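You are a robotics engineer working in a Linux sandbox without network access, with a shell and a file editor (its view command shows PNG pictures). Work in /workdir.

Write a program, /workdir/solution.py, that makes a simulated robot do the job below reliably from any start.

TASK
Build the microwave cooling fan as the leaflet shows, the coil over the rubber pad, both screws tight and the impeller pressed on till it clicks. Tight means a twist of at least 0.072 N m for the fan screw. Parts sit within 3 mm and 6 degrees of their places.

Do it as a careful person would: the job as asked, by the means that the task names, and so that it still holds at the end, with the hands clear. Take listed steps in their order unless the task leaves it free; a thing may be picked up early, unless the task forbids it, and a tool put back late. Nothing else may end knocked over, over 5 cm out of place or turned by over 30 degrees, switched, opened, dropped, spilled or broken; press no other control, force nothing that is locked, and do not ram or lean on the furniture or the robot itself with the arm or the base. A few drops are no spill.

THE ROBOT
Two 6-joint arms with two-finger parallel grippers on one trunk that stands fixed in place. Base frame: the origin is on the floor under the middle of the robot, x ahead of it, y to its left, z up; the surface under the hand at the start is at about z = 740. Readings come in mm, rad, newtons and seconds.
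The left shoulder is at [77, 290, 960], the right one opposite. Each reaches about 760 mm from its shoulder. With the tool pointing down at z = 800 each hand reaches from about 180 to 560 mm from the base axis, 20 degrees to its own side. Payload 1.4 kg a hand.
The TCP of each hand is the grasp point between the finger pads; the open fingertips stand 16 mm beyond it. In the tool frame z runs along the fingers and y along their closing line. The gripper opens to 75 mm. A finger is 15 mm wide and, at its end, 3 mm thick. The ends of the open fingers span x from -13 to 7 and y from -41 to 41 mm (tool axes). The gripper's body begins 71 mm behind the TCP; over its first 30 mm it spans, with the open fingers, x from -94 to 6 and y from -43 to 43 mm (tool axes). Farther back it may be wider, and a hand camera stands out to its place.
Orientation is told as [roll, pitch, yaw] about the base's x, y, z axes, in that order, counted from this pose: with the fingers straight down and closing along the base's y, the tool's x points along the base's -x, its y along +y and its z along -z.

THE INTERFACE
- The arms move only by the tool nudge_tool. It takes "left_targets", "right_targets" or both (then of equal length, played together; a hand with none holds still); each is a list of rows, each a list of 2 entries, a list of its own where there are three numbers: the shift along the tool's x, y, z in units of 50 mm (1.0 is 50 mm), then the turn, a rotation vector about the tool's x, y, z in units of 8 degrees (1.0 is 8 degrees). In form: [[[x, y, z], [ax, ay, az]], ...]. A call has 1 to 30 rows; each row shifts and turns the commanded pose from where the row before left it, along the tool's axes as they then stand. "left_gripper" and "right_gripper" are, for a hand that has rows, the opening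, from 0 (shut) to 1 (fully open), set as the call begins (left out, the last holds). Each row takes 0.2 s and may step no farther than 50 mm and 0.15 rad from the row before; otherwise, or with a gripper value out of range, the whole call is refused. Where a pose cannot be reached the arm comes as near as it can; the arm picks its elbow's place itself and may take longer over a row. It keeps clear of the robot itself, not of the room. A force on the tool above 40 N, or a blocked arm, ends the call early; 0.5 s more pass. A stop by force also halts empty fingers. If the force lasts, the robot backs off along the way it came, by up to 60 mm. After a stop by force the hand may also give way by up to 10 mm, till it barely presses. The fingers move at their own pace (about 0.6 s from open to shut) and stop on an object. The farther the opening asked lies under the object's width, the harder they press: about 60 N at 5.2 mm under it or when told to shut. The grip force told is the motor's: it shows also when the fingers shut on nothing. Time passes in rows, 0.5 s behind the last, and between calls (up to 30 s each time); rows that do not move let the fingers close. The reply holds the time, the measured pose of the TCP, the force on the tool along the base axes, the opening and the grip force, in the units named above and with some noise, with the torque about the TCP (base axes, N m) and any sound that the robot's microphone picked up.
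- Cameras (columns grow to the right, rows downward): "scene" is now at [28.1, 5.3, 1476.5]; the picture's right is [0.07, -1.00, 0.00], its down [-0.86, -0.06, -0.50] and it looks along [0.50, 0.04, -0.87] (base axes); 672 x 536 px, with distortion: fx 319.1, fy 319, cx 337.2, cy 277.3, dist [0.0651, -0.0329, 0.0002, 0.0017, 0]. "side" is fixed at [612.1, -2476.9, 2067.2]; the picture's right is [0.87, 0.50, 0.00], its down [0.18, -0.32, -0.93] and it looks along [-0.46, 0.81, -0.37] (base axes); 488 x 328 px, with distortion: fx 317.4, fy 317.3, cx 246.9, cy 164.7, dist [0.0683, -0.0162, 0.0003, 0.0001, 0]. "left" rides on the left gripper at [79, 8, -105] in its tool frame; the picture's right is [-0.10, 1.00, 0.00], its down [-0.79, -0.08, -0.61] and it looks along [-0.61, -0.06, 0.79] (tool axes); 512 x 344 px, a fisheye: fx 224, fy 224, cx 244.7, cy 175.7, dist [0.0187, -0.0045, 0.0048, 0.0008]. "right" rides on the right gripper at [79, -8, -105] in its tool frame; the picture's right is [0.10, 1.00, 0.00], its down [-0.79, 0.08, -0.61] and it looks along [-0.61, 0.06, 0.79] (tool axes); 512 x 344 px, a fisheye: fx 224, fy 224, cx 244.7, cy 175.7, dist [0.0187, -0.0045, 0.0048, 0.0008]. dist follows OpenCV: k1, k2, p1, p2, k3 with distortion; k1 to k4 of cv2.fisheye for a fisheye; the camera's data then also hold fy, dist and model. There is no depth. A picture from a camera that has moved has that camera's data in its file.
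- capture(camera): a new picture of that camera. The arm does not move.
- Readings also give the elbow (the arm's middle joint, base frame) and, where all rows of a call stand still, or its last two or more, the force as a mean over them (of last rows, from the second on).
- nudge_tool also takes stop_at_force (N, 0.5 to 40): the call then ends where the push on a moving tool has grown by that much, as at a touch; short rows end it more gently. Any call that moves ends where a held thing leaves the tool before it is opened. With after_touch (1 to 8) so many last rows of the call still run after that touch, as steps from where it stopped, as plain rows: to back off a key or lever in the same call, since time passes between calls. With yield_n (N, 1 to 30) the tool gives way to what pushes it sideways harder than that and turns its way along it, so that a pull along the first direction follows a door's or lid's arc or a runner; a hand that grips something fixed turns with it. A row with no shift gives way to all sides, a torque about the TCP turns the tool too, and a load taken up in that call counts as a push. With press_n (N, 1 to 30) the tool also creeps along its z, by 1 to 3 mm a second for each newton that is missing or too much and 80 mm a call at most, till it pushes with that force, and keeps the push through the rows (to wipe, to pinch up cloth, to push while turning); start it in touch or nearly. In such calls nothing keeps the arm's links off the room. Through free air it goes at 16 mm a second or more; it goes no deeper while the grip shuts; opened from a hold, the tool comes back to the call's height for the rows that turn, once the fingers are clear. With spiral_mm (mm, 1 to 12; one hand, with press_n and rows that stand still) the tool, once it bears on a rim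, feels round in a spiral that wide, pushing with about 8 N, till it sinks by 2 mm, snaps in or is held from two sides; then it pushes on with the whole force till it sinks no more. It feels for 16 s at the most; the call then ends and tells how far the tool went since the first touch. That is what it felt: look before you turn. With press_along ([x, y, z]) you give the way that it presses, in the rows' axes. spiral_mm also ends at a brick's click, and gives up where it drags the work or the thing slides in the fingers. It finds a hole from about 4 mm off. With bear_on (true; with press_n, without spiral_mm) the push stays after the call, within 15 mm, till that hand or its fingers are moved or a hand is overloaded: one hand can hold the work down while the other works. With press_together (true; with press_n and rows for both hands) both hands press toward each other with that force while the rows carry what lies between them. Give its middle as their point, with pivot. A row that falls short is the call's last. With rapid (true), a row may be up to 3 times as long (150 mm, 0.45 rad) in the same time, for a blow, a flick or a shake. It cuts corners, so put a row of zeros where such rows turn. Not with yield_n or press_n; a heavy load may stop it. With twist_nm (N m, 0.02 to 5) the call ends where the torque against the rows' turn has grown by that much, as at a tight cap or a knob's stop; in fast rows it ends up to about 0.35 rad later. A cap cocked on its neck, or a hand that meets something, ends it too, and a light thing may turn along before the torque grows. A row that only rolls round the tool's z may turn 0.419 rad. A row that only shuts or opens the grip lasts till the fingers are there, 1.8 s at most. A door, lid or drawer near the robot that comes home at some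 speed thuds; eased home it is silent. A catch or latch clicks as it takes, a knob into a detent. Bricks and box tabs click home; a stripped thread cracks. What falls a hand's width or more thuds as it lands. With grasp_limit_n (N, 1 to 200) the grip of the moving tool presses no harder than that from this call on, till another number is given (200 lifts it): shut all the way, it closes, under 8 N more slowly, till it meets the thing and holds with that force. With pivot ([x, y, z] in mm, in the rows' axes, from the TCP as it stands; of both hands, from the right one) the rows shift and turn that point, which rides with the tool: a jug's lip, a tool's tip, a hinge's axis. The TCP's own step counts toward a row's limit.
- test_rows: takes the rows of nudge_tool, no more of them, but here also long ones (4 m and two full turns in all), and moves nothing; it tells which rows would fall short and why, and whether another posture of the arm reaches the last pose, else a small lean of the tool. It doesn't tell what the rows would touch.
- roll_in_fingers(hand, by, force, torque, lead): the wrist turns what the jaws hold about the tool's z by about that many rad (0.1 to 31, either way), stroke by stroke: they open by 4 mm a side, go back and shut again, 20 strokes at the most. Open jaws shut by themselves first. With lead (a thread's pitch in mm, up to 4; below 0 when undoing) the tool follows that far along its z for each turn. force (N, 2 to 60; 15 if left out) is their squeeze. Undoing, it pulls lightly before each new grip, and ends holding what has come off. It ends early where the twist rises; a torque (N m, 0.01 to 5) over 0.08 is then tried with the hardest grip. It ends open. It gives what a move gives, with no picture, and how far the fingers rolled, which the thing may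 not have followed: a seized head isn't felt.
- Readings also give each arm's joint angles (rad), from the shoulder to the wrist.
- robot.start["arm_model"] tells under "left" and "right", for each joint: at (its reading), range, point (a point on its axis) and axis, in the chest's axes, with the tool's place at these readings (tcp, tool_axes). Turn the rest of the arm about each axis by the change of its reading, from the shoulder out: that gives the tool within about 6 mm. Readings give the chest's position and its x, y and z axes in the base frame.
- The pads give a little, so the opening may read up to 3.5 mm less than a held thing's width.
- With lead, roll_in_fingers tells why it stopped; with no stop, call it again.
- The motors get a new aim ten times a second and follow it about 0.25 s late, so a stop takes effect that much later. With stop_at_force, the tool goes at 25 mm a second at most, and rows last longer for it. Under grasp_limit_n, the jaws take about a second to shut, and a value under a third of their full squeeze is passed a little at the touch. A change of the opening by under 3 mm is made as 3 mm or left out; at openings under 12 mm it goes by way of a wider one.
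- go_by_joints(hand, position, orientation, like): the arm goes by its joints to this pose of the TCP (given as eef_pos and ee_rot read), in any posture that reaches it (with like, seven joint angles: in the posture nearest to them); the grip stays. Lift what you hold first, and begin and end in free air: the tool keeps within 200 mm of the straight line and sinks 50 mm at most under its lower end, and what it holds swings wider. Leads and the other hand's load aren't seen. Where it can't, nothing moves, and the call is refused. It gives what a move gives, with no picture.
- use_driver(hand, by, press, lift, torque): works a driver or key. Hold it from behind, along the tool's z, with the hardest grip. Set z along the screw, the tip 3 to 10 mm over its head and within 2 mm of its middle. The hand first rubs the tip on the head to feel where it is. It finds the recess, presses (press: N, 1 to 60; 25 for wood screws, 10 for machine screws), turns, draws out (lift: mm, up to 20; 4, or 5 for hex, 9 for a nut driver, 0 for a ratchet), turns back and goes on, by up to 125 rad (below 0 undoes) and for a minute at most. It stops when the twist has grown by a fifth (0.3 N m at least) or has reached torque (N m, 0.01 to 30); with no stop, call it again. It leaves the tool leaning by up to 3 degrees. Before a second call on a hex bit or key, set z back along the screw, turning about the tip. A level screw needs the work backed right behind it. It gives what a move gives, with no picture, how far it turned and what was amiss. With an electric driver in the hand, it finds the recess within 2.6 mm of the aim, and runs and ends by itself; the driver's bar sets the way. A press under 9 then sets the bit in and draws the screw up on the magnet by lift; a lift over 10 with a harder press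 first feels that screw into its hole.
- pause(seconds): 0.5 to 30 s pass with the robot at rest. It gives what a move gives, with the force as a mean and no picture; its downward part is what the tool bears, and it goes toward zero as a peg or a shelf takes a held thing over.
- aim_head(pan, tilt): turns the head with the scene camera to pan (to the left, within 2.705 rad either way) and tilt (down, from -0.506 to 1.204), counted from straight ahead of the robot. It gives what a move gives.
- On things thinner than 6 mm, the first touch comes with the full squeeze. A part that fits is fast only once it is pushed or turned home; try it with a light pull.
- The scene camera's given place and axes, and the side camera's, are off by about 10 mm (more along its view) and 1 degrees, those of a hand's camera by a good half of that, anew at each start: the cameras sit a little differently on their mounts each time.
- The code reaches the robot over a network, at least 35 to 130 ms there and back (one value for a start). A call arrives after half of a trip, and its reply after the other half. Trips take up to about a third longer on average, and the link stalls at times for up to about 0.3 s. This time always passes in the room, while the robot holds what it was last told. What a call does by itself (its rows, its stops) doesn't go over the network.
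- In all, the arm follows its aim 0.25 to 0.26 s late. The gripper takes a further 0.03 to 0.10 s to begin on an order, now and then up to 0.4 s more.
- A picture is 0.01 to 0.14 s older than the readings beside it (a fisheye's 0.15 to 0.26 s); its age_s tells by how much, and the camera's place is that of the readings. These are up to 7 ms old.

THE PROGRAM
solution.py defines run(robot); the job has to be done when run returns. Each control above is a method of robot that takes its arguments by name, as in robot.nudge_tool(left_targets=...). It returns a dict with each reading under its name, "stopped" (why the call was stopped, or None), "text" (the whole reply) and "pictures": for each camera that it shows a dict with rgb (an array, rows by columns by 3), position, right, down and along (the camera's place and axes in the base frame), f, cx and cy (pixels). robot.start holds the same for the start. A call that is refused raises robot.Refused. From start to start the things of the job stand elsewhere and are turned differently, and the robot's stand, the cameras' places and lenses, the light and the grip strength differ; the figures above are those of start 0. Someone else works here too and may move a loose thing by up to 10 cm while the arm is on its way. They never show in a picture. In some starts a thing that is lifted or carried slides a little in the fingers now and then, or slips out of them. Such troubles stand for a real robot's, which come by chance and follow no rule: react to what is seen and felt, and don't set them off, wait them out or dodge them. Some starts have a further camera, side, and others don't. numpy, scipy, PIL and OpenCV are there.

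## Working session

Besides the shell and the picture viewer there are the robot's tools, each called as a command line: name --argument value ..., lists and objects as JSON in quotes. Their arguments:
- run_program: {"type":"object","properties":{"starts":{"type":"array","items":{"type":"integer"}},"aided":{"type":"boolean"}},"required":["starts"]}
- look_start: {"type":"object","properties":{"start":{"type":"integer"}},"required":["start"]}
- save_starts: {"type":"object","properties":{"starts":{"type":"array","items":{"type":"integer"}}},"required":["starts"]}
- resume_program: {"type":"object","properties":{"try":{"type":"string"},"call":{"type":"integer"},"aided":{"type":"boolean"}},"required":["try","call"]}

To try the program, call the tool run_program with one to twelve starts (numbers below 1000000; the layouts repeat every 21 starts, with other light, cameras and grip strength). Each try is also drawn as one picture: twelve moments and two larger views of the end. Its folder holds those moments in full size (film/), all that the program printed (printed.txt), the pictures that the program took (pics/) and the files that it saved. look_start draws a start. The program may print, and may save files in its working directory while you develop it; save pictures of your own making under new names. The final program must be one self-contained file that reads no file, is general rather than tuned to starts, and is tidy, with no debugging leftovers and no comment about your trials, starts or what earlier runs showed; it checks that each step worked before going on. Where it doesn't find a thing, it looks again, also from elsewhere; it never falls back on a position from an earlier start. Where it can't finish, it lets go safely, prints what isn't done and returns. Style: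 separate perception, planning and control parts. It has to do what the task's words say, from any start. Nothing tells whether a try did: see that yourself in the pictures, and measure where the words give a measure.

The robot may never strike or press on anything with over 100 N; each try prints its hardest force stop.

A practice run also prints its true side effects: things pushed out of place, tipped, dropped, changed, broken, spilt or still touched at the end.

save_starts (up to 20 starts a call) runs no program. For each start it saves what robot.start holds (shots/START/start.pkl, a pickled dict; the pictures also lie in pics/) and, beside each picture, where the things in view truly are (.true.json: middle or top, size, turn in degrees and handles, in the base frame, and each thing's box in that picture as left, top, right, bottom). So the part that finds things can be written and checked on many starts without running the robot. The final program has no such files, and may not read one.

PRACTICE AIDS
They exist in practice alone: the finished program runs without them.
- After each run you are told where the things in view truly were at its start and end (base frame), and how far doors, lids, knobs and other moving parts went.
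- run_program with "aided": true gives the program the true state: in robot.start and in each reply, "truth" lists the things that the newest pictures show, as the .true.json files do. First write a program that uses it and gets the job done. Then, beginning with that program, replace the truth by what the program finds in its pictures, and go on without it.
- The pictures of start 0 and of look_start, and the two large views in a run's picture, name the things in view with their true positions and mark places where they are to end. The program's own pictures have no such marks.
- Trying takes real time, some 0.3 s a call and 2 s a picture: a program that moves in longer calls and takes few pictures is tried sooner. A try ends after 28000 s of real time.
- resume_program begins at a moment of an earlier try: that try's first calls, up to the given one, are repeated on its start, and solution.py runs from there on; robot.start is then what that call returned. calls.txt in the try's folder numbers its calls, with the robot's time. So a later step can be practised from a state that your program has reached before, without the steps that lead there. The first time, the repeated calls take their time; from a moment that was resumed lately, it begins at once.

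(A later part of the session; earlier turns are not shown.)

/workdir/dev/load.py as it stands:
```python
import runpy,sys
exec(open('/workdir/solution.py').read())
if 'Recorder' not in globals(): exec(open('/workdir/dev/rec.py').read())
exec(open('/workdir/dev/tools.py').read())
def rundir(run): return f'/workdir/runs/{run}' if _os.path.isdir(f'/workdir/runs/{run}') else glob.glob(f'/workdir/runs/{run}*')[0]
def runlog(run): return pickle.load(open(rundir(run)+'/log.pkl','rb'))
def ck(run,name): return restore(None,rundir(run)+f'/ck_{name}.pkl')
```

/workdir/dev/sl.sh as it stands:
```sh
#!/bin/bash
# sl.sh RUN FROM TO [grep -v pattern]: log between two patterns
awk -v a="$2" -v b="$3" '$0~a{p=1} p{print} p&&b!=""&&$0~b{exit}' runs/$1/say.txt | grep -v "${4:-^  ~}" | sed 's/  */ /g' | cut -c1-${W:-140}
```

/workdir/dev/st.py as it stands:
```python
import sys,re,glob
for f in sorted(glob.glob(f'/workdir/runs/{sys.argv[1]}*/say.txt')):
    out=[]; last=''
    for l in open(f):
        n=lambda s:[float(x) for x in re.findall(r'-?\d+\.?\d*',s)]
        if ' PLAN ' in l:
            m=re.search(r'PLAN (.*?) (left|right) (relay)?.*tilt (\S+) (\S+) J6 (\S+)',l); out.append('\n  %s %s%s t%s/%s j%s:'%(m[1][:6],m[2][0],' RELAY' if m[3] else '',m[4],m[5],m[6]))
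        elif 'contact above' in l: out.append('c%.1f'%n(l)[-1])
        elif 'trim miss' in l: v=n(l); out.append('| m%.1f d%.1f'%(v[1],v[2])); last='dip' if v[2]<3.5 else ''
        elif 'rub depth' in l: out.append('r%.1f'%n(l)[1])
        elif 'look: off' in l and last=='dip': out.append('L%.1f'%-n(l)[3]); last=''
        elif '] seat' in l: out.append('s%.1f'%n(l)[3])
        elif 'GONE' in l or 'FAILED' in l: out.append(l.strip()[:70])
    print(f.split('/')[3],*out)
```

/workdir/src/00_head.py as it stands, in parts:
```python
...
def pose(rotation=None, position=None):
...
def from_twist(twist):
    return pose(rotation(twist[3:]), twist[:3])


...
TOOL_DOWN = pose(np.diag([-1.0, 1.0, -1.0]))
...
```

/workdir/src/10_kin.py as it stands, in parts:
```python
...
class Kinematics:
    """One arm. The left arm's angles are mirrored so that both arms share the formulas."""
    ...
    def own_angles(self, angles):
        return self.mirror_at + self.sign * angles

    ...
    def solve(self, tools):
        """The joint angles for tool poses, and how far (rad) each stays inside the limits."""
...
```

```bash
cd /workdir; python dev/st.py 020; W=190 dev/sl.sh 020_start1 "PLAN blue" "" "wrist\|land\|~.*base\|~.*built" | head -90
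```

```text
020_start1 
  blue b r t0.20/0.20 j-1.0: c0.8 | m0.6 d4.5 s0.5 
  screw r RELAY t0.10/0.10 j-0.3: 
  screw r RELAY t0.00/0.00 j0.2: c1.5 
  screw l t0.60/0.78 j1.4: c1.9 | m0.1 d3.7 s4.3 s4.0 s3.6
020_start3 
  blue b l t0.30/0.30 j1.2: c1.0 | m0.6 d4.1 s1.4 s1.1 s0.9 
  screw r t0.60/0.78 j1.3: 
  screw r t0.60/0.78 j1.3: c2.3 c-0.0 | m0.3 d4.2 s3.9 FAILED the right arm was stopped: out of reach
020_start5 
  blue b l t0.10/0.10 j-1.7: FAILED the left arm was stopped: out of reach
020_start7 
  blue b r t0.10/0.10 j1.8: c0.1 | m0.5 d5.0 s0.7 
  screw r RELAY t0.00/0.00 j1.5: c0.5 c0.2 
  screw r t0.60/0.78 j-1.5: c1.9 | m0.2 d3.5 s11.3 s-11.4 FAILED the right arm was stopped: stopped in row 4 (right hand): the h
020_start8 
  blue b r RELAY t0.70/0.70 j0.5: c0.9 FAILED the right arm cannot reach along that line
020_start9 
  blue b l t0.20/0.20 j0.9: c0.2 | m1.1 d1.0 r3.2 L2.9 | m0.3 d4.4 | m1.1 d2.8 r2.7 L1.5 | m0.4 d-3.2 r-3.1 L-3.8 | m0.7 d-3.3 r-3.2 L-3.3 | m0.3 d3.0 r3.0 L2.6 | m0.3 d-2.1 r-2.1 L-2.5 FAILED the blue bridge does not go onto the base
[69] PLAN blue bridge right cost 0.5 [227.97 126.37 746.17] tilt 0.20 0.20 J6 -1.0 grip 18
 ~ [72] resight blue bridge q0.79 n191 d [0.5 1.7 0.6] [ 2 -2 1] colour 0.59
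 ~ [74] resight blue bridge q0.73 n189 d [-0.8 0.1 0.3] [-3 -3 -2] colour 0.57
 [77] contact above 0.8
 ~ [77] resight blue bridge q0.73 n163 d [-0.6 1.2 -0.7] [3 3 4] colour 0.64
 [77] in hand error [0.35 0.72 0.78]
 [78] closed 17.3 57.6 N [ 1.54 0. 18.69]
 [79] lifted 17.3 58.3 N 
 ~ [81] held blue bridge q0.74 n144 d [-0.1 0. -0. ] [ 3 -7 3] [ 1.48 0.05 18.68]
 [81] look: off entry [ 4.21 0.17 45.22] turn [-6. 2. -3.] open 17.3 
 ~ [83] held blue bridge q0.74 n145 d [-0. -0.1 0. ] [1 0 3] [ 1.43 -0.03 18.68]
 [83] look: off entry [-0.69 -1.69 4.58] turn [ 1. 7. -7.] open 17.3 
 [87] trim miss 0.63 dip depth 4.5 [-0.74 -0.11 -4.48]
 ~ [88] held blue bridge q0.73 n145 d [-0. -0. 0.] [ 2 -3 2] [ 1.4 -0.06 18.71]
 [88] look: off entry [-0.07 0.89 -4.52] turn [ 0. -0. 8.] open 17.3 
 [89] seat [-0.29 0.91 0.45] [-4.7, -2.5, 3.2]
 ~ [90] held blue bridge q0.73 n145 d [-0. -0. 0.1] [ 1 -1 0] [ 1.38 -0.06 18.83]
 [90] look: off entry [-0.57 0.89 -4.84] turn [ 2. 0. -2.] open 17.3 
 truth: base [462.0, -37.0, 776.0] -91.0 0 bridge(1 -2 74 y0 t0)
CHECKPOINT 10 call 94 t 186.4 cpu 18
[94] PLAN screw right relay cost 2.2 [ 520.43 -356.66 743.58] tilt 0.10 0.10 J6 -0.3 grip 8.6
 ~ [96] resight screw q-0.12 n0 d [-5.3 -2.3 0. ] [ 0 0 90]
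 ~ [96] resight screw q0.96 n0 d [-31.4 -24.1 0. ] [ 0 0 -1743]
[96] PLAN screw right relay cost 2.5 [ 368.8 -130.75 743.58] tilt 0.00 0.00 J6 0.2 grip 8.6
 ~ [98] resight screw q0.40 n0 d [0.5 0.1 0. ] [ 0 0 45]
 ~ [100] resight screw q0.53 n0 d [0.7 0.6 0. ] [ 0 0 -45]
 [104] contact above 1.5
 ~ [104] resight screw q0.66 n0 d [0. 0.9 0. ] [ 0 0 45]
 [104] in hand error [ 1.37 -0.32 0.13]
 [105] closed 7.8 58.4 N [10.2 0.06 15.25]
 [106] lifted 7.8 58.4 N (z30 y127 t80)
 ~ [107] settled screw q0.01 n0 d [-1. 2.1 -0.8] [ 49 -34 -147] lean [ 0.15 -0.05 -0. ]
 ~ [109] held screw q0.61 n54 d [ 0.2 -0. -2.5] [ 0 132 0] slid [10.48 2.31 13.51]
[113] PLAN screw left cost 1.5 [255.69 51.07 743.58] tilt 0.60 0.78 J6 1.4 grip 8.6
 ~ [116] resight screw q0.50 n0 d [ 0.8 -1.9 0. ] [ 0 0 -45]
 ~ [120] resight screw q0.61 n0 d [-0.5 0. 0. ] [0 0 0]
 [124] contact above 1.9
 ~ [124] resight screw q0.66 n0 d [-0.3 -1.3 0. ] [ 0 0 45]
 [124] in hand error [0.39 2.39 1.62]
 [125] closed 7.6 58.3 N [ 9.98 -0. 26.11]
 [126] lifted 7.6 58.4 N (z29 y134 t79)
 ~ [127] settled screw q0.50 n0 d [ 0.4 -2.4 -1.6] [ -4 -52 149] lean [-0.15 -0.05 -0. ]
 ~ [129] held screw q0.54 n46 d [ 0.1 0.3 -0. ] [-2 9 2] [ 9.62 -2.02 27.87]
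 [129] look: off entry [-3.88 1.75 40.16] turn [-6. -4. -3.] open 7.8 (z123 y30 t3)
 ~ [131] held screw q0.57 n48 d [-0.2 0.1 -0. ] [-2 -4 2] [ 9.44 -1.87 27.83]
 [131] look: off entry [ 1.06 -1.03 3.65] turn [18. 7. 11.] open 7.8 (z88 y30 t4)
 [133] trim miss 0.07 dip depth 3.7 [ 0.05 -1.11 -4. ]
 ~ [134] held screw q0.46 n49 d [ 1.9 -0.1 -1.2] [ 0 143 0] slid [11.32 -1.95 26.61]
 [134] look: off entry [-2.12 -0.29 -4.42] turn [ 64. 152. 20.] open 7.8 (z81 y30 t4)
 [135] seat [4.52 2.77 4.28] [1.9, 0.0, 4.5]
 [137] seat [5.28 3.56 4.03] [1.1, 0.4, 8.2]
 [139] seat [4.47 4.46 3.56] [-0.6, 0.7, 10.7]
 ~ [140] held screw q0.41 n46 d [-1.6 0.1 1.4] [ -1 -136 1] slid [ 9.77 -1.85 27.98]
 [140] look: off entry [-39.27 3.55 0.39] turn [ -6. -163. -43.] open 7.6 (z84 y29 t12)
 truth: base [462.0, -37.0, 776.0] -91.0 0 bridge(0 -2 74 y0 t13) screw(-26 9 21 y-35 t180)
CHECKPOINT 11 call 144 t 280.1 cpu 24
[144] SWING right [-0.75 0.65] [0. 0. 2.79 2.19 0.86]
 ~ [147] screw q0.30 n44 d [-0. -0.1 -4.4] [0 0 0] [-22.48 -2.66 67.65]
 ~ [149] screw q0.23 n45 d [-0. -0.1 -6.9] [0 0 0] [-22.53 -2.73 65.08]
 [152] t301 back [0.8 0.1 8.1] held 0.0 45N [ 1. -0. 8.1] end [-0.8 -0.1 3.7] low -0.2 twist 0.181 Mz 0.06 
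 [155] t307 back [-10.5 -5.5 4.5] held 0.0 42N [-5.6 -2.6 4.8] end [-1.6 -0.1 3.4] low -0.5 twist 0.215 Mz 0.05 
 [158] t314 back [-10.7 -5.6 4.5] held 0.0 40N [-3.3 -0.9 4.7] end [ 0.8 -1. 3.1] low -0.8 twist 0.211 Mz 0.06 
 [161] t321 back [2.7 1.2 5.4] held 0.0 26N [7. 3.2 9.8] end [-2.1 -1.6 3.3] low -0.6 twist 0.190 Mz 0.06 
 touched 0.17317303344827906
 ~ [166] screw q0.32 n44 d [-0. -0.2 -8.3] [0 0 0] [-22.4 -2.76 63.65]
 [169] t333 back [-10.1 -6.2 5. ] held 0.0 36N [-4.1 -2.3 5.3] end [0.5 1.5 5.5] low 1.5 twist 0.156 Mz 0.06 
 [172] t340 back [ 0.7 -0.3 5.4] held 0.0 25N [ 0.8 -0.2 5.5] end [-1. -0.3 5.4] low 1.4 twist 0.144 Mz 0.06 
 [175] t347 back [ 0.4 -0.6 5.1] held 0.0 31N [ 0.7 -0.4 5.1] end [-0.9 -0.2 5.1] low 1.1 twist 0.120 Mz 0.07 
 [178] t353 back [ 0.1 -0.3 4.8] held 0.0 25N [ 0.5 -0.3 5. ] end [-0.4 0. 4.8] low 0.8 twist 0.088 Mz 0.1 
 [181] t360 back [-0.9 -2.3 4.3] held 0.0 0N [-4.6 -2.3 5.9] end [-0.2 0.6 5.8] low 1.8 twist 0.107 Mz 0.06 
 [184] t367 back [ 0.5 -0.8 5.4] held 0.0 25N [ 0.6 -0.7 5.4] end [0.3 0.7 5.7] low 1.7 twist 0.154 Mz 0.08 
 [187] t374 back [ 0.8 -1. 5.8] held 0.0 21N [-0.1 -1.1 5.7] end [0.3 0.3 5.5] low 1.5 twist 0.150 Mz 0.06 
 [190] t381 back [ 0.2 -0.9 5.4] held 0.0 27N [-2.8 -1.4 4.9] end [-0.8 0.1 5.1] low 1.1 twist 0.112 Mz 0.06 
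 touched 0.528779041010921
 ~ [195] screw q0.31 n44 d [ 0.1 -0.3 -7.7] [0 0 0] [-22.37 -2.62 64.33]
 [198] t393 back [-0.1 -1.6 4. ] held 0.0 20N [-1. -0.1 11.2] end [-2. -0.7 11.3] low 7.3 twist 0.157 Mz 0.07 
 [201] t400 back [-0.1 -1. 11.4] held 0.0 26N [ 0.2 -0.9 11.4] end [-1.2 0. 11.6] low 7.7 twist 0.096 Mz 0.05 
 [204] t407 back [ 0.4 -0.7 11.7] held 0.0 31N [ 0.5 -0.6 11.8] end [-0.4 -0.2 11.6] low 7.6 twist 0.134 Mz 0.05 
 [207] t414 back [-0.8 -1.4 11.8] held 0.0 31N [-1.4 -1.8 11.4] end [-1.3 -0.3 11.5] low 7.6 twist 0.113 Mz 0.02 
 [210] t420 back [-0.5 -1.4 11.5] held 0.0 32N [-0.4 -1.4 11.6] end [-1.9 -0.9 11.7] low 7.7 twist 0.124 Mz 0.06 
 [213] t427 back [-0.7 -1.3 11.9] held 0.0 33N [-1.8 -2.2 10.7] end [-2. -1.5 10.7] low 6.7 twist 0.124 Mz 0.04 
 [216] t434 back [-1.3 -1.4 11.1] held 0.0 33N [-1.2 -1.4 11.2] end [-2.9 -1.2 11.3] low 7.3 twist 0.101 Mz 0.06 
 [219] t441 back [-2.9 -2.9 11.2] held 0.0 34N [-2.8 -2.8 11.3] end [-2. -0.3 11.7] low 7.7 twist 0.085 Mz 0.06 
 touched 2.380239164864861
 ~ [224] screw q0.27 n29 d [ 0. -0.2 -9.6] [0 0 0] [-22.47 -2.68 62.4 ]
 [227] t453 back [-1.8 -2.1 6. ] held 0.0 27N [-2.2 -1.9 11.4] end [-1.2 -0.6 11.3] low 7.3 twist 0.111 Mz 0.07 
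 [230] t460 back [ 0.7 -1.1 11.6] held 0.0 33N [ 0.1 -1.6 10.9] end [-1. -0.3 10.9] low 6.9 twist 0.132 Mz 0.09 
 [233] t466 back [-0.1 -1.2 11. ] held 0.0 33N [-0.1 -1.2 11.1] end [-2.7 -1.9 11. ] low 7.0 twist 0.122 Mz 0.07 
 [236] t473 back [-3.4 -2.9 11.1] held 0.0 33N [-3.5 -2.6 11.3] end [-3. -1. 11.4] low 7.4 twist 0.072 Mz 0.08 
 [239] t480 back [-2. -2. 11.5] held 0.0 34N [-1.6 -2.1 11.6] end [-2.2 -0.8 11.7] low 7.7 twist 0.121 Mz 0.05 
```

```bash
cd /workdir && for s in 3 7; do echo == $s; W=230 dev/sl.sh 020_start$s "PLAN screw" "" "wrist\|land\|~.*base\|~.*built" | tail -22; done; for s in 5 8; do echo == $s;  W=330 dev/sl.sh 020_start$s "PLAN blue" "" "~.*base\|~.*built" | grep -v "truth"| tail -9; done
```

```text
== 3
 [209] t424 back [-5.8 -5.2 18. ] held 0.0 34N [ 2.7 2.4 31.6] end [-9. -6.4 16.8] low 12.9 twist 0.064 Mz 0.07 
 [212] t431 back [ 3.5 3.2 32.6] held 0.0 32N [-2.2 -1.3 22.1] end [-5.8 -3.9 17.7] low 13.7 twist 0.098 Mz 0.02 
 touched 7.254802030718338
 ~ [217] screw q0.35 n44 d [-0.1 -0.1 -8.6] [0 0 0] [-22.39 -2.64 63.42]
 [220] t443 back [-2. -2.3 7.9] held 0.0 34N [ 2.2 1.3 15.3] end [-5.6 -3.3 0.3] low -3.7 twist 0.129 Mz 0.08 
 [223] t450 back [ 0.4 0.1 10.9] held 0.0 20N [ 0.9 0.9 12. ] end [ 0. 1.3 17.7] low 13.6 twist 0.064 Mz 0.05 
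 [226] t457 back [ 4.2 2.1 23.9] held 0.0 19N [ 3.8 1.9 24. ] end [-7. -4.4 7.4] low 3.4 twist 0.091 Mz 0.08 
 [229] t464 back [-0.1 0.2 12. ] held 0.0 27N [ 0.1 0.5 12.2] end [ 3.7 4.4 24.8] low 20.7 twist 0.059 Mz 0.07 
 [232] t472 back [-1.9 -2.6 18.2] held 0.0 19N [ 1.1 0.4 24.3] end [-4.5 -2.8 9.1] low 5.0 twist 0.125 Mz 0.05 
 [235] t479 back [ 5.4 3.3 25.6] held 0.0 32N [ 2.1 1.1 20.4] end [-1.7 -0.6 24.3] low 20.2 twist 0.054 Mz 0.07 
 [238] t486 back [-9. -8.8 7.9] held 0.0 34N [-6.7 -6.9 10.2] end [ 5.9 6.4 29.1] low 25.0 twist 0.062 Mz 0.03 
 [241] t493 back [-2.6 -3.2 14.1] held 0.0 19N [ 0.5 -0.1 21.3] end [-4.3 -2.1 9.4] low 5.3 twist 0.110 Mz 0.04 
 touched 0.40666439284848366
 ~ [246] screw q0.37 n39 d [-0.1 -0.1 -7.7] [0 0 0] [-22.43 -2.71 64.26]
 [249] t505 back [-3.9 -5.1 4.2] held 0.0 9N [-7.3 -1.6 7.5] end [ 1.1 2.9 22.6] low 18.4 twist 0.050 Mz 0.04 
 [252] t512 back [-4.4 -4.2 13.3] held 0.0 34N [ 2.5 2. 26.4] end [-9.8 -8. 8.7] low 4.5 twist 0.111 Mz 0.05 
 [255] t520 back [-1. -0.8 18.6] held 0.0 33N [-1.1 -0.4 18.4] end [ 2.6 4.1 35. ] low 30.7 twist 0.070 Mz 0.06 
 [258] t527 back [-3.5 -3.2 23. ] held 0.0 33N [-4. -3.5 25.1] end [ 2.1 3.5 40.3] low 36.1 twist 0.082 Mz 0.05 
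 >> [261] nudge_tool right hand out of reach, approached as far as the arm can: row 2 (row 2: the arm can't take that pose from this posture; short by 5.0 mm and 0.052 rad)
FAILED the right arm was stopped: out of reach
 truth: base [467.0, 5.0, 776.0] -104.0 0 bridge(0 0 73 y0 t14)
CHECKPOINT end call 261 t 532.2 cpu 22
== 7
 [136] seat [40.16 1.92 11.29] [-6.1, 6.8, 3.6]
 [138] seat [ 31.96 25.01 -11.44] [0.8, 0.6, 1.3]
 ~ [139] held screw q0.42 n47 d [0.2 0.1 0.2] [-1 0 1] [ 8.73 -1.36 26.77]
 [139] look: off entry [ -9.21 23.07 -14.31] turn [105. -94. 29.] open 7.7 (z67 y-161 t10)
 truth: base [488.0, -106.0, 776.0] 95.0 0 bridge(-5 10 59 y-145 t40) screw(59 10 15 y-69 t80)
CHECKPOINT 11 call 143 t 261.3 cpu 23
[143] SWING right [0.65 1.95] [-0.06 0.08 2.86 2.79 1.07]
 ~ [145] screw q0.20 n25 d [ -0.1 -0. -10.6] [0 0 0] [-22.49 -2.69 61.37]
 ~ [147] screw q0.23 n27 d [ -0.2 0.1 -10.5] [0 0 0] [-22.47 -2.66 61.47]
 [150] t276 back [-1.4 -0.8 9.1] held 0.0 34N [0.8 0.7 9.9] end [1.4 0.7 8.2] low 4.6 twist 0.174 Mz 0.03 
 [153] t283 back [-0.4 -1. 8.8] held 0.0 29N [-0.1 -0.9 9. ] end [-5.4 -0.8 0.4] low -3.2 twist 0.222 Mz 0.07 
 [156] t289 back [0.3 0.1 1.2] held 0.0 29N [0.2 0.2 1.1] end [-0.1 0.2 0.4] low -3.2 twist 0.184 Mz 0.06 
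 [159] t296 back [-0.9 -0.8 1.3] held 0.0 29N [-0.9 -0.8 1.3] end [-1. 0.2 0.2] low -3.4 twist 0.205 Mz 0.07 
 touched -7.192290878385393
 ~ [164] screw q0.17 n29 d [ 0.1 -0. -8.7] [0 0 0] [-22.5 -2.76 63.31]
 [167] t307 back [ 0.2 -0.3 -3.2] held 7.4 16N [ 0.4 0.1 -3.1] end [-0.6 0.2 -3.7] low -7.4 twist 0.286 Mz 0.08 
 [170] t314 back [-1.5 -0.8 -2.9] held 7.4 44N [-0.6 -0. -2.2] end [-1.2 0.1 -2.5] low -6.2 twist 0.287 Mz 0.08 
 [173] t320 back [-0.3 -0.7 -1.9] held 7.4 20N [ 0.1 -0. -1.8] end [-1.2 -0. -2. ] low -5.8 twist 0.210 Mz 0.09 
 >> [176] nudge_tool stopped in row 4 (right hand): the held thing left the tool; the commanded pose is now the measured one
FAILED the right arm was stopped: stopped in row 4 (right hand): the held thing left the tool; the commanded pose is now the measured one
 truth: base [488.0, -106.0, 776.0] 95.0 0 bridge(23 14 18 y20 t180) screw(59 10 15 y-69 t80)
CHECKPOINT end call 176 t 325.4 cpu 24
== 5
[69] PLAN blue bridge left cost 0.3 [ 262.02 -126.23 746.76] tilt 0.10 0.10 J6 -1.7 grip 18
 >> [71] nudge_tool left hand out of reach, approached as far as the arm can: row 27 (row 27: the arm would meet the robot's body; short by 4.0 mm and 0.0 rad)
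FAILED the left arm was stopped: out of reach
CHECKPOINT end call 71 t 157.6 cpu 18
== 8
 ~ [72] resight blue bridge q0.61 n189 d [ 2.5 0. -1. ] [ 2 5 -137] colour 0.38
 land [73] [3.98 0.82 6.13]
 land [75] [ 1.29 0.04 -0.95]
 ~ [76] resight blue bridge q0.67 n161 d [1.1 0.1 0.8] [0 4 5] colour 0.41
 [78] contact above 0.9
 ~ [78] resight blue bridge q0.69 n160 d [ 0.1 -0.1 -0.4] [-1 5 4] colour 0.33
 [78] in hand error [ 3.22 -0.94 -2.23]
FAILED the right arm cannot reach along that line
CHECKPOINT end call 79 t 157.9 cpu 21
```

```bash
cd /workdir && cat > dev/j2.py <<'E'
exec(open('/workdir/dev/load.py').read())
run,side,a,b=sys.argv[1],sys.argv[2],int(sys.argv[3]),int(sys.argv[4])
st,log=runlog(run); k=Kinematics(side,st); aim=None
P=lambda r:pose(Rotation.from_euler('xyz',r[side+'_ee_rot']).as_matrix(),r[side+'_eef_pos'])@TOOL_DOWN
for i,(name,kw,r) in enumerate(log,1):
    C=[]
    if name=='go_by_joints' and kw['hand']==side: aim=pose(Rotation.from_euler('xyz',kw['orientation']).as_matrix(),kw['position'])@TOOL_DOWN
    if side+'_targets' in kw and aim is not None:
        for d,t in kw[side+'_targets']: aim=aim@from_twist(np.r_[np.array(d)*50,np.array(t)*np.radians(8)]); C.append(k.solve(aim)[0])
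    if a<=i<=b and C:
        q=k.own_angles(np.array(r[side+'_joint angles'])[k.REAL_JOINTS]); C=np.array(C)
        f=lambda v:' '.join('%5d'%x for x in np.rint(v*1e3))
        print(i,'n%2d'%len(C),'t%.1f'%r['t'],'q',f(q),'| c-q',f(C[-1]-q),'| span',f(np.ptp(C[:,:3],axis=0)),'w%.1f'%r[side+'_gripper_width'],'rapid'*kw.get('rapid',0))
        if len(sys.argv)>5: print('\n'.join('      '+f(c) for c in C))
E
python dev/j2.py 020_start3 right 224 242; python dev/j2.py 020_start3 right 233 235 v; python dev/j2.py 020_start1 right 170 181
```

```text
224 n12 t453.2 q   684  1272   284  1386  1429  -733 | c-q     0     3     6    11    -8   -15 | span     0     0     0 w16.0 rapid
225 n 1 t454.6 q   684  1276   276  1393  1429  -733 | c-q     0    -1    14     4    -8   -15 | span     0     0     0 w0.0 
226 n10 t457.2 q   684  1274   342  1395  1765   745 | c-q     0     0   -74    24     4     7 | span     0     0     0 w0.0 rapid
227 n12 t460.2 q   686  1276   325  1368  1428  -730 | c-q    -1    -5    14    -8    -4   -18 | span     0     0     0 w16.0 rapid
228 n 1 t461.6 q   686  1276   323  1370  1428  -730 | c-q    -1    -5    16   -10    -4   -18 | span     0     0     0 w0.0 
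229 n10 t464.2 q   686  1267   291  1386  1768   745 | c-q     0     7    24    -2     5     7 | span     0     0     0 w0.0 rapid
230 n12 t467.4 q   686  1274   300  1401  1435  -733 | c-q     0    -9   -17     6    -7   -15 | span     0     0     0 w16.0 rapid
231 n 1 t468.8 q   686  1267   291  1395  1435  -733 | c-q     0    -2    -8    12    -7   -15 | span     0     0     0 w0.0 
232 n10 t471.6 q   688  1264   356  1377  1772   744 | c-q    -1     1   -71    34     5     8 | span     0     0     0 w0.0 rapid
233 n12 t474.8 q   688  1265   293  1375  1438  -733 | c-q    -1    -4    60   -21    -7   -15 | span     0     0     0 w16.0 rapid
234 n 1 t476.2 q   688  1278   291  1388  1438  -735 | c-q    -1   -17    62   -34    -7   -13 | span     0     0     0 w0.0 
235 n10 t478.9 q   688  1272   281  1419  1775   745 | c-q     0     3    -1    -9     5     7 | span     0     0     0 w0.0 rapid
236 n12 t481.9 q   688  1267   353  1396  1442  -731 | c-q     0     3   -79    15    -8   -17 | span     0     0     0 w16.0 rapid
237 n 1 t483.5 q   689  1251   377  1375  1442  -733 | c-q    -1    19  -103    36    -8   -15 | span     0     0     0 w0.0 
238 n10 t486.1 q   689  1267   279  1382  1778   742 | c-q     0   -19    96   -34     4    10 | span     0     0     0 w0.0 rapid
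239 n12 t489.1 q   689  1278   309  1396  1443  -730 | c-q     0   -13   -41    22    -5   -18 | span     0     0     0 w16.0 rapid
240 n 1 t490.5 q   689  1272   291  1396  1443  -731 | c-q     0    -7   -23    22    -5   -17 | span     0     0     0 w0.0 
241 n10 t493.1 q   689  1267   347  1379  1778   745 | c-q     1     3   -61    29     7     7 | span     0     0     0 w0.0 rapid
242 n 1 t494.1 q   691  1267   332  1381  1778   745 | c-q    -1     3   -46    27     7     7 | span     0     0     0 w16.0 
233 n12 t474.8 q   688  1265   293  1375  1438  -733 | c-q    -1    -4    60   -21    -7   -15 | span     0     0     0 w16.0 rapid
        687  1261   353  1379  1771   744
        687  1261   353  1379  1771   744
        687  1261   353  1324  1738   635
        687  1261   353  1304  1696   435
        687  1261   353  1290  1649   235
        687  1261   353  1284  1599    35
        687  1261   353  1321  1547  -165
        687  1261   353  1341  1498  -365
        687  1261   353  1356  1451  -565
        687  1261   353  1378  1410  -765
        687  1261   353  1378  1410  -765
        687  1261   353  1354  1431  -748
234 n 1 t476.2 q   688  1278   291  1388  1438  -735 | c-q    -1   -17    62   -34    -7   -13 | span     0     0     0 w0.0 
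        687  1261   353  1354  1431  -748
235 n10 t478.9 q   688  1272   281  1419  1775   745 | c-q     0     3    -1    -9     5     7 | span     0     0     0 w0.0 rapid
        688  1275   280  1390  1474  -632
        688  1275   280  1351  1518  -432
        688  1275   280  1339  1566  -232
        688  1275   280  1334  1617   -32
        688  1275   280  1384  1668   168
        688  1275   280  1394  1717   368
        688  1275   280  1411  1762   568
        688  1275   280  1434  1801   768
        688  1275   280  1434  1801   768
        688  1275   280  1410  1780   752
170 n11 t335.8 q   609   922  1052   969  1377  -735 | c-q     0    -1    -6     7    -5   -15 | span     0     0     0 w15.9 rapid
171 n 1 t337.3 q   609   922  1052   969  1377  -737 | c-q     0    -1    -6     7    -5   -13 | span     0     0     0 w0.0 
172 n 9 t339.7 q   609   922  1052   977  1695   637 | c-q     0    -2    -5     0     5    13 | span     0     0     0 w0.0 rapid
173 n11 t342.7 q   609   922  1054   969  1377  -733 | c-q     0    -2    -7     5    -6   -17 | span     0     0     0 w15.9 rapid
174 n 1 t344.1 q   609   922  1052   969  1377  -735 | c-q     0    -2    -5     5    -6   -15 | span     0     0     0 w0.0 
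175 n 9 t346.6 q   609   922  1052   976  1696   639 | c-q     0    -1    -5     0     4    11 | span     0     0     0 w0.0 rapid
176 n11 t349.5 q   607   920  1058   965  1375  -731 | c-q     2     1   -11     9    -4   -19 | span     0     0     0 w15.9 rapid
177 n 1 t350.9 q   607   920  1058   965  1375  -737 | c-q     2     1   -11     9    -4   -13 | span     0     0     0 w0.0 
178 n 9 t353.4 q   609   920  1056   970  1696   642 | c-q     0    -2    -3     1     3     8 | span     0     0     0 w0.0 rapid
179 n11 t356.2 q   607   920  1059   970  1379  -733 | c-q     2    -1    -8     0    -8   -17 | span     0     0     0 w15.9 rapid
180 n 1 t357.7 q   607   918  1058   986  1368  -735 | c-q     2     1    -7   -16     3   -15 | span     0     0     0 w0.0 
181 n 9 t360.2 q   609   918  1056   969  1695   642 | c-q     0    -2    -3     3     4     8 | span     0     0     0 w0.0 rapid
```

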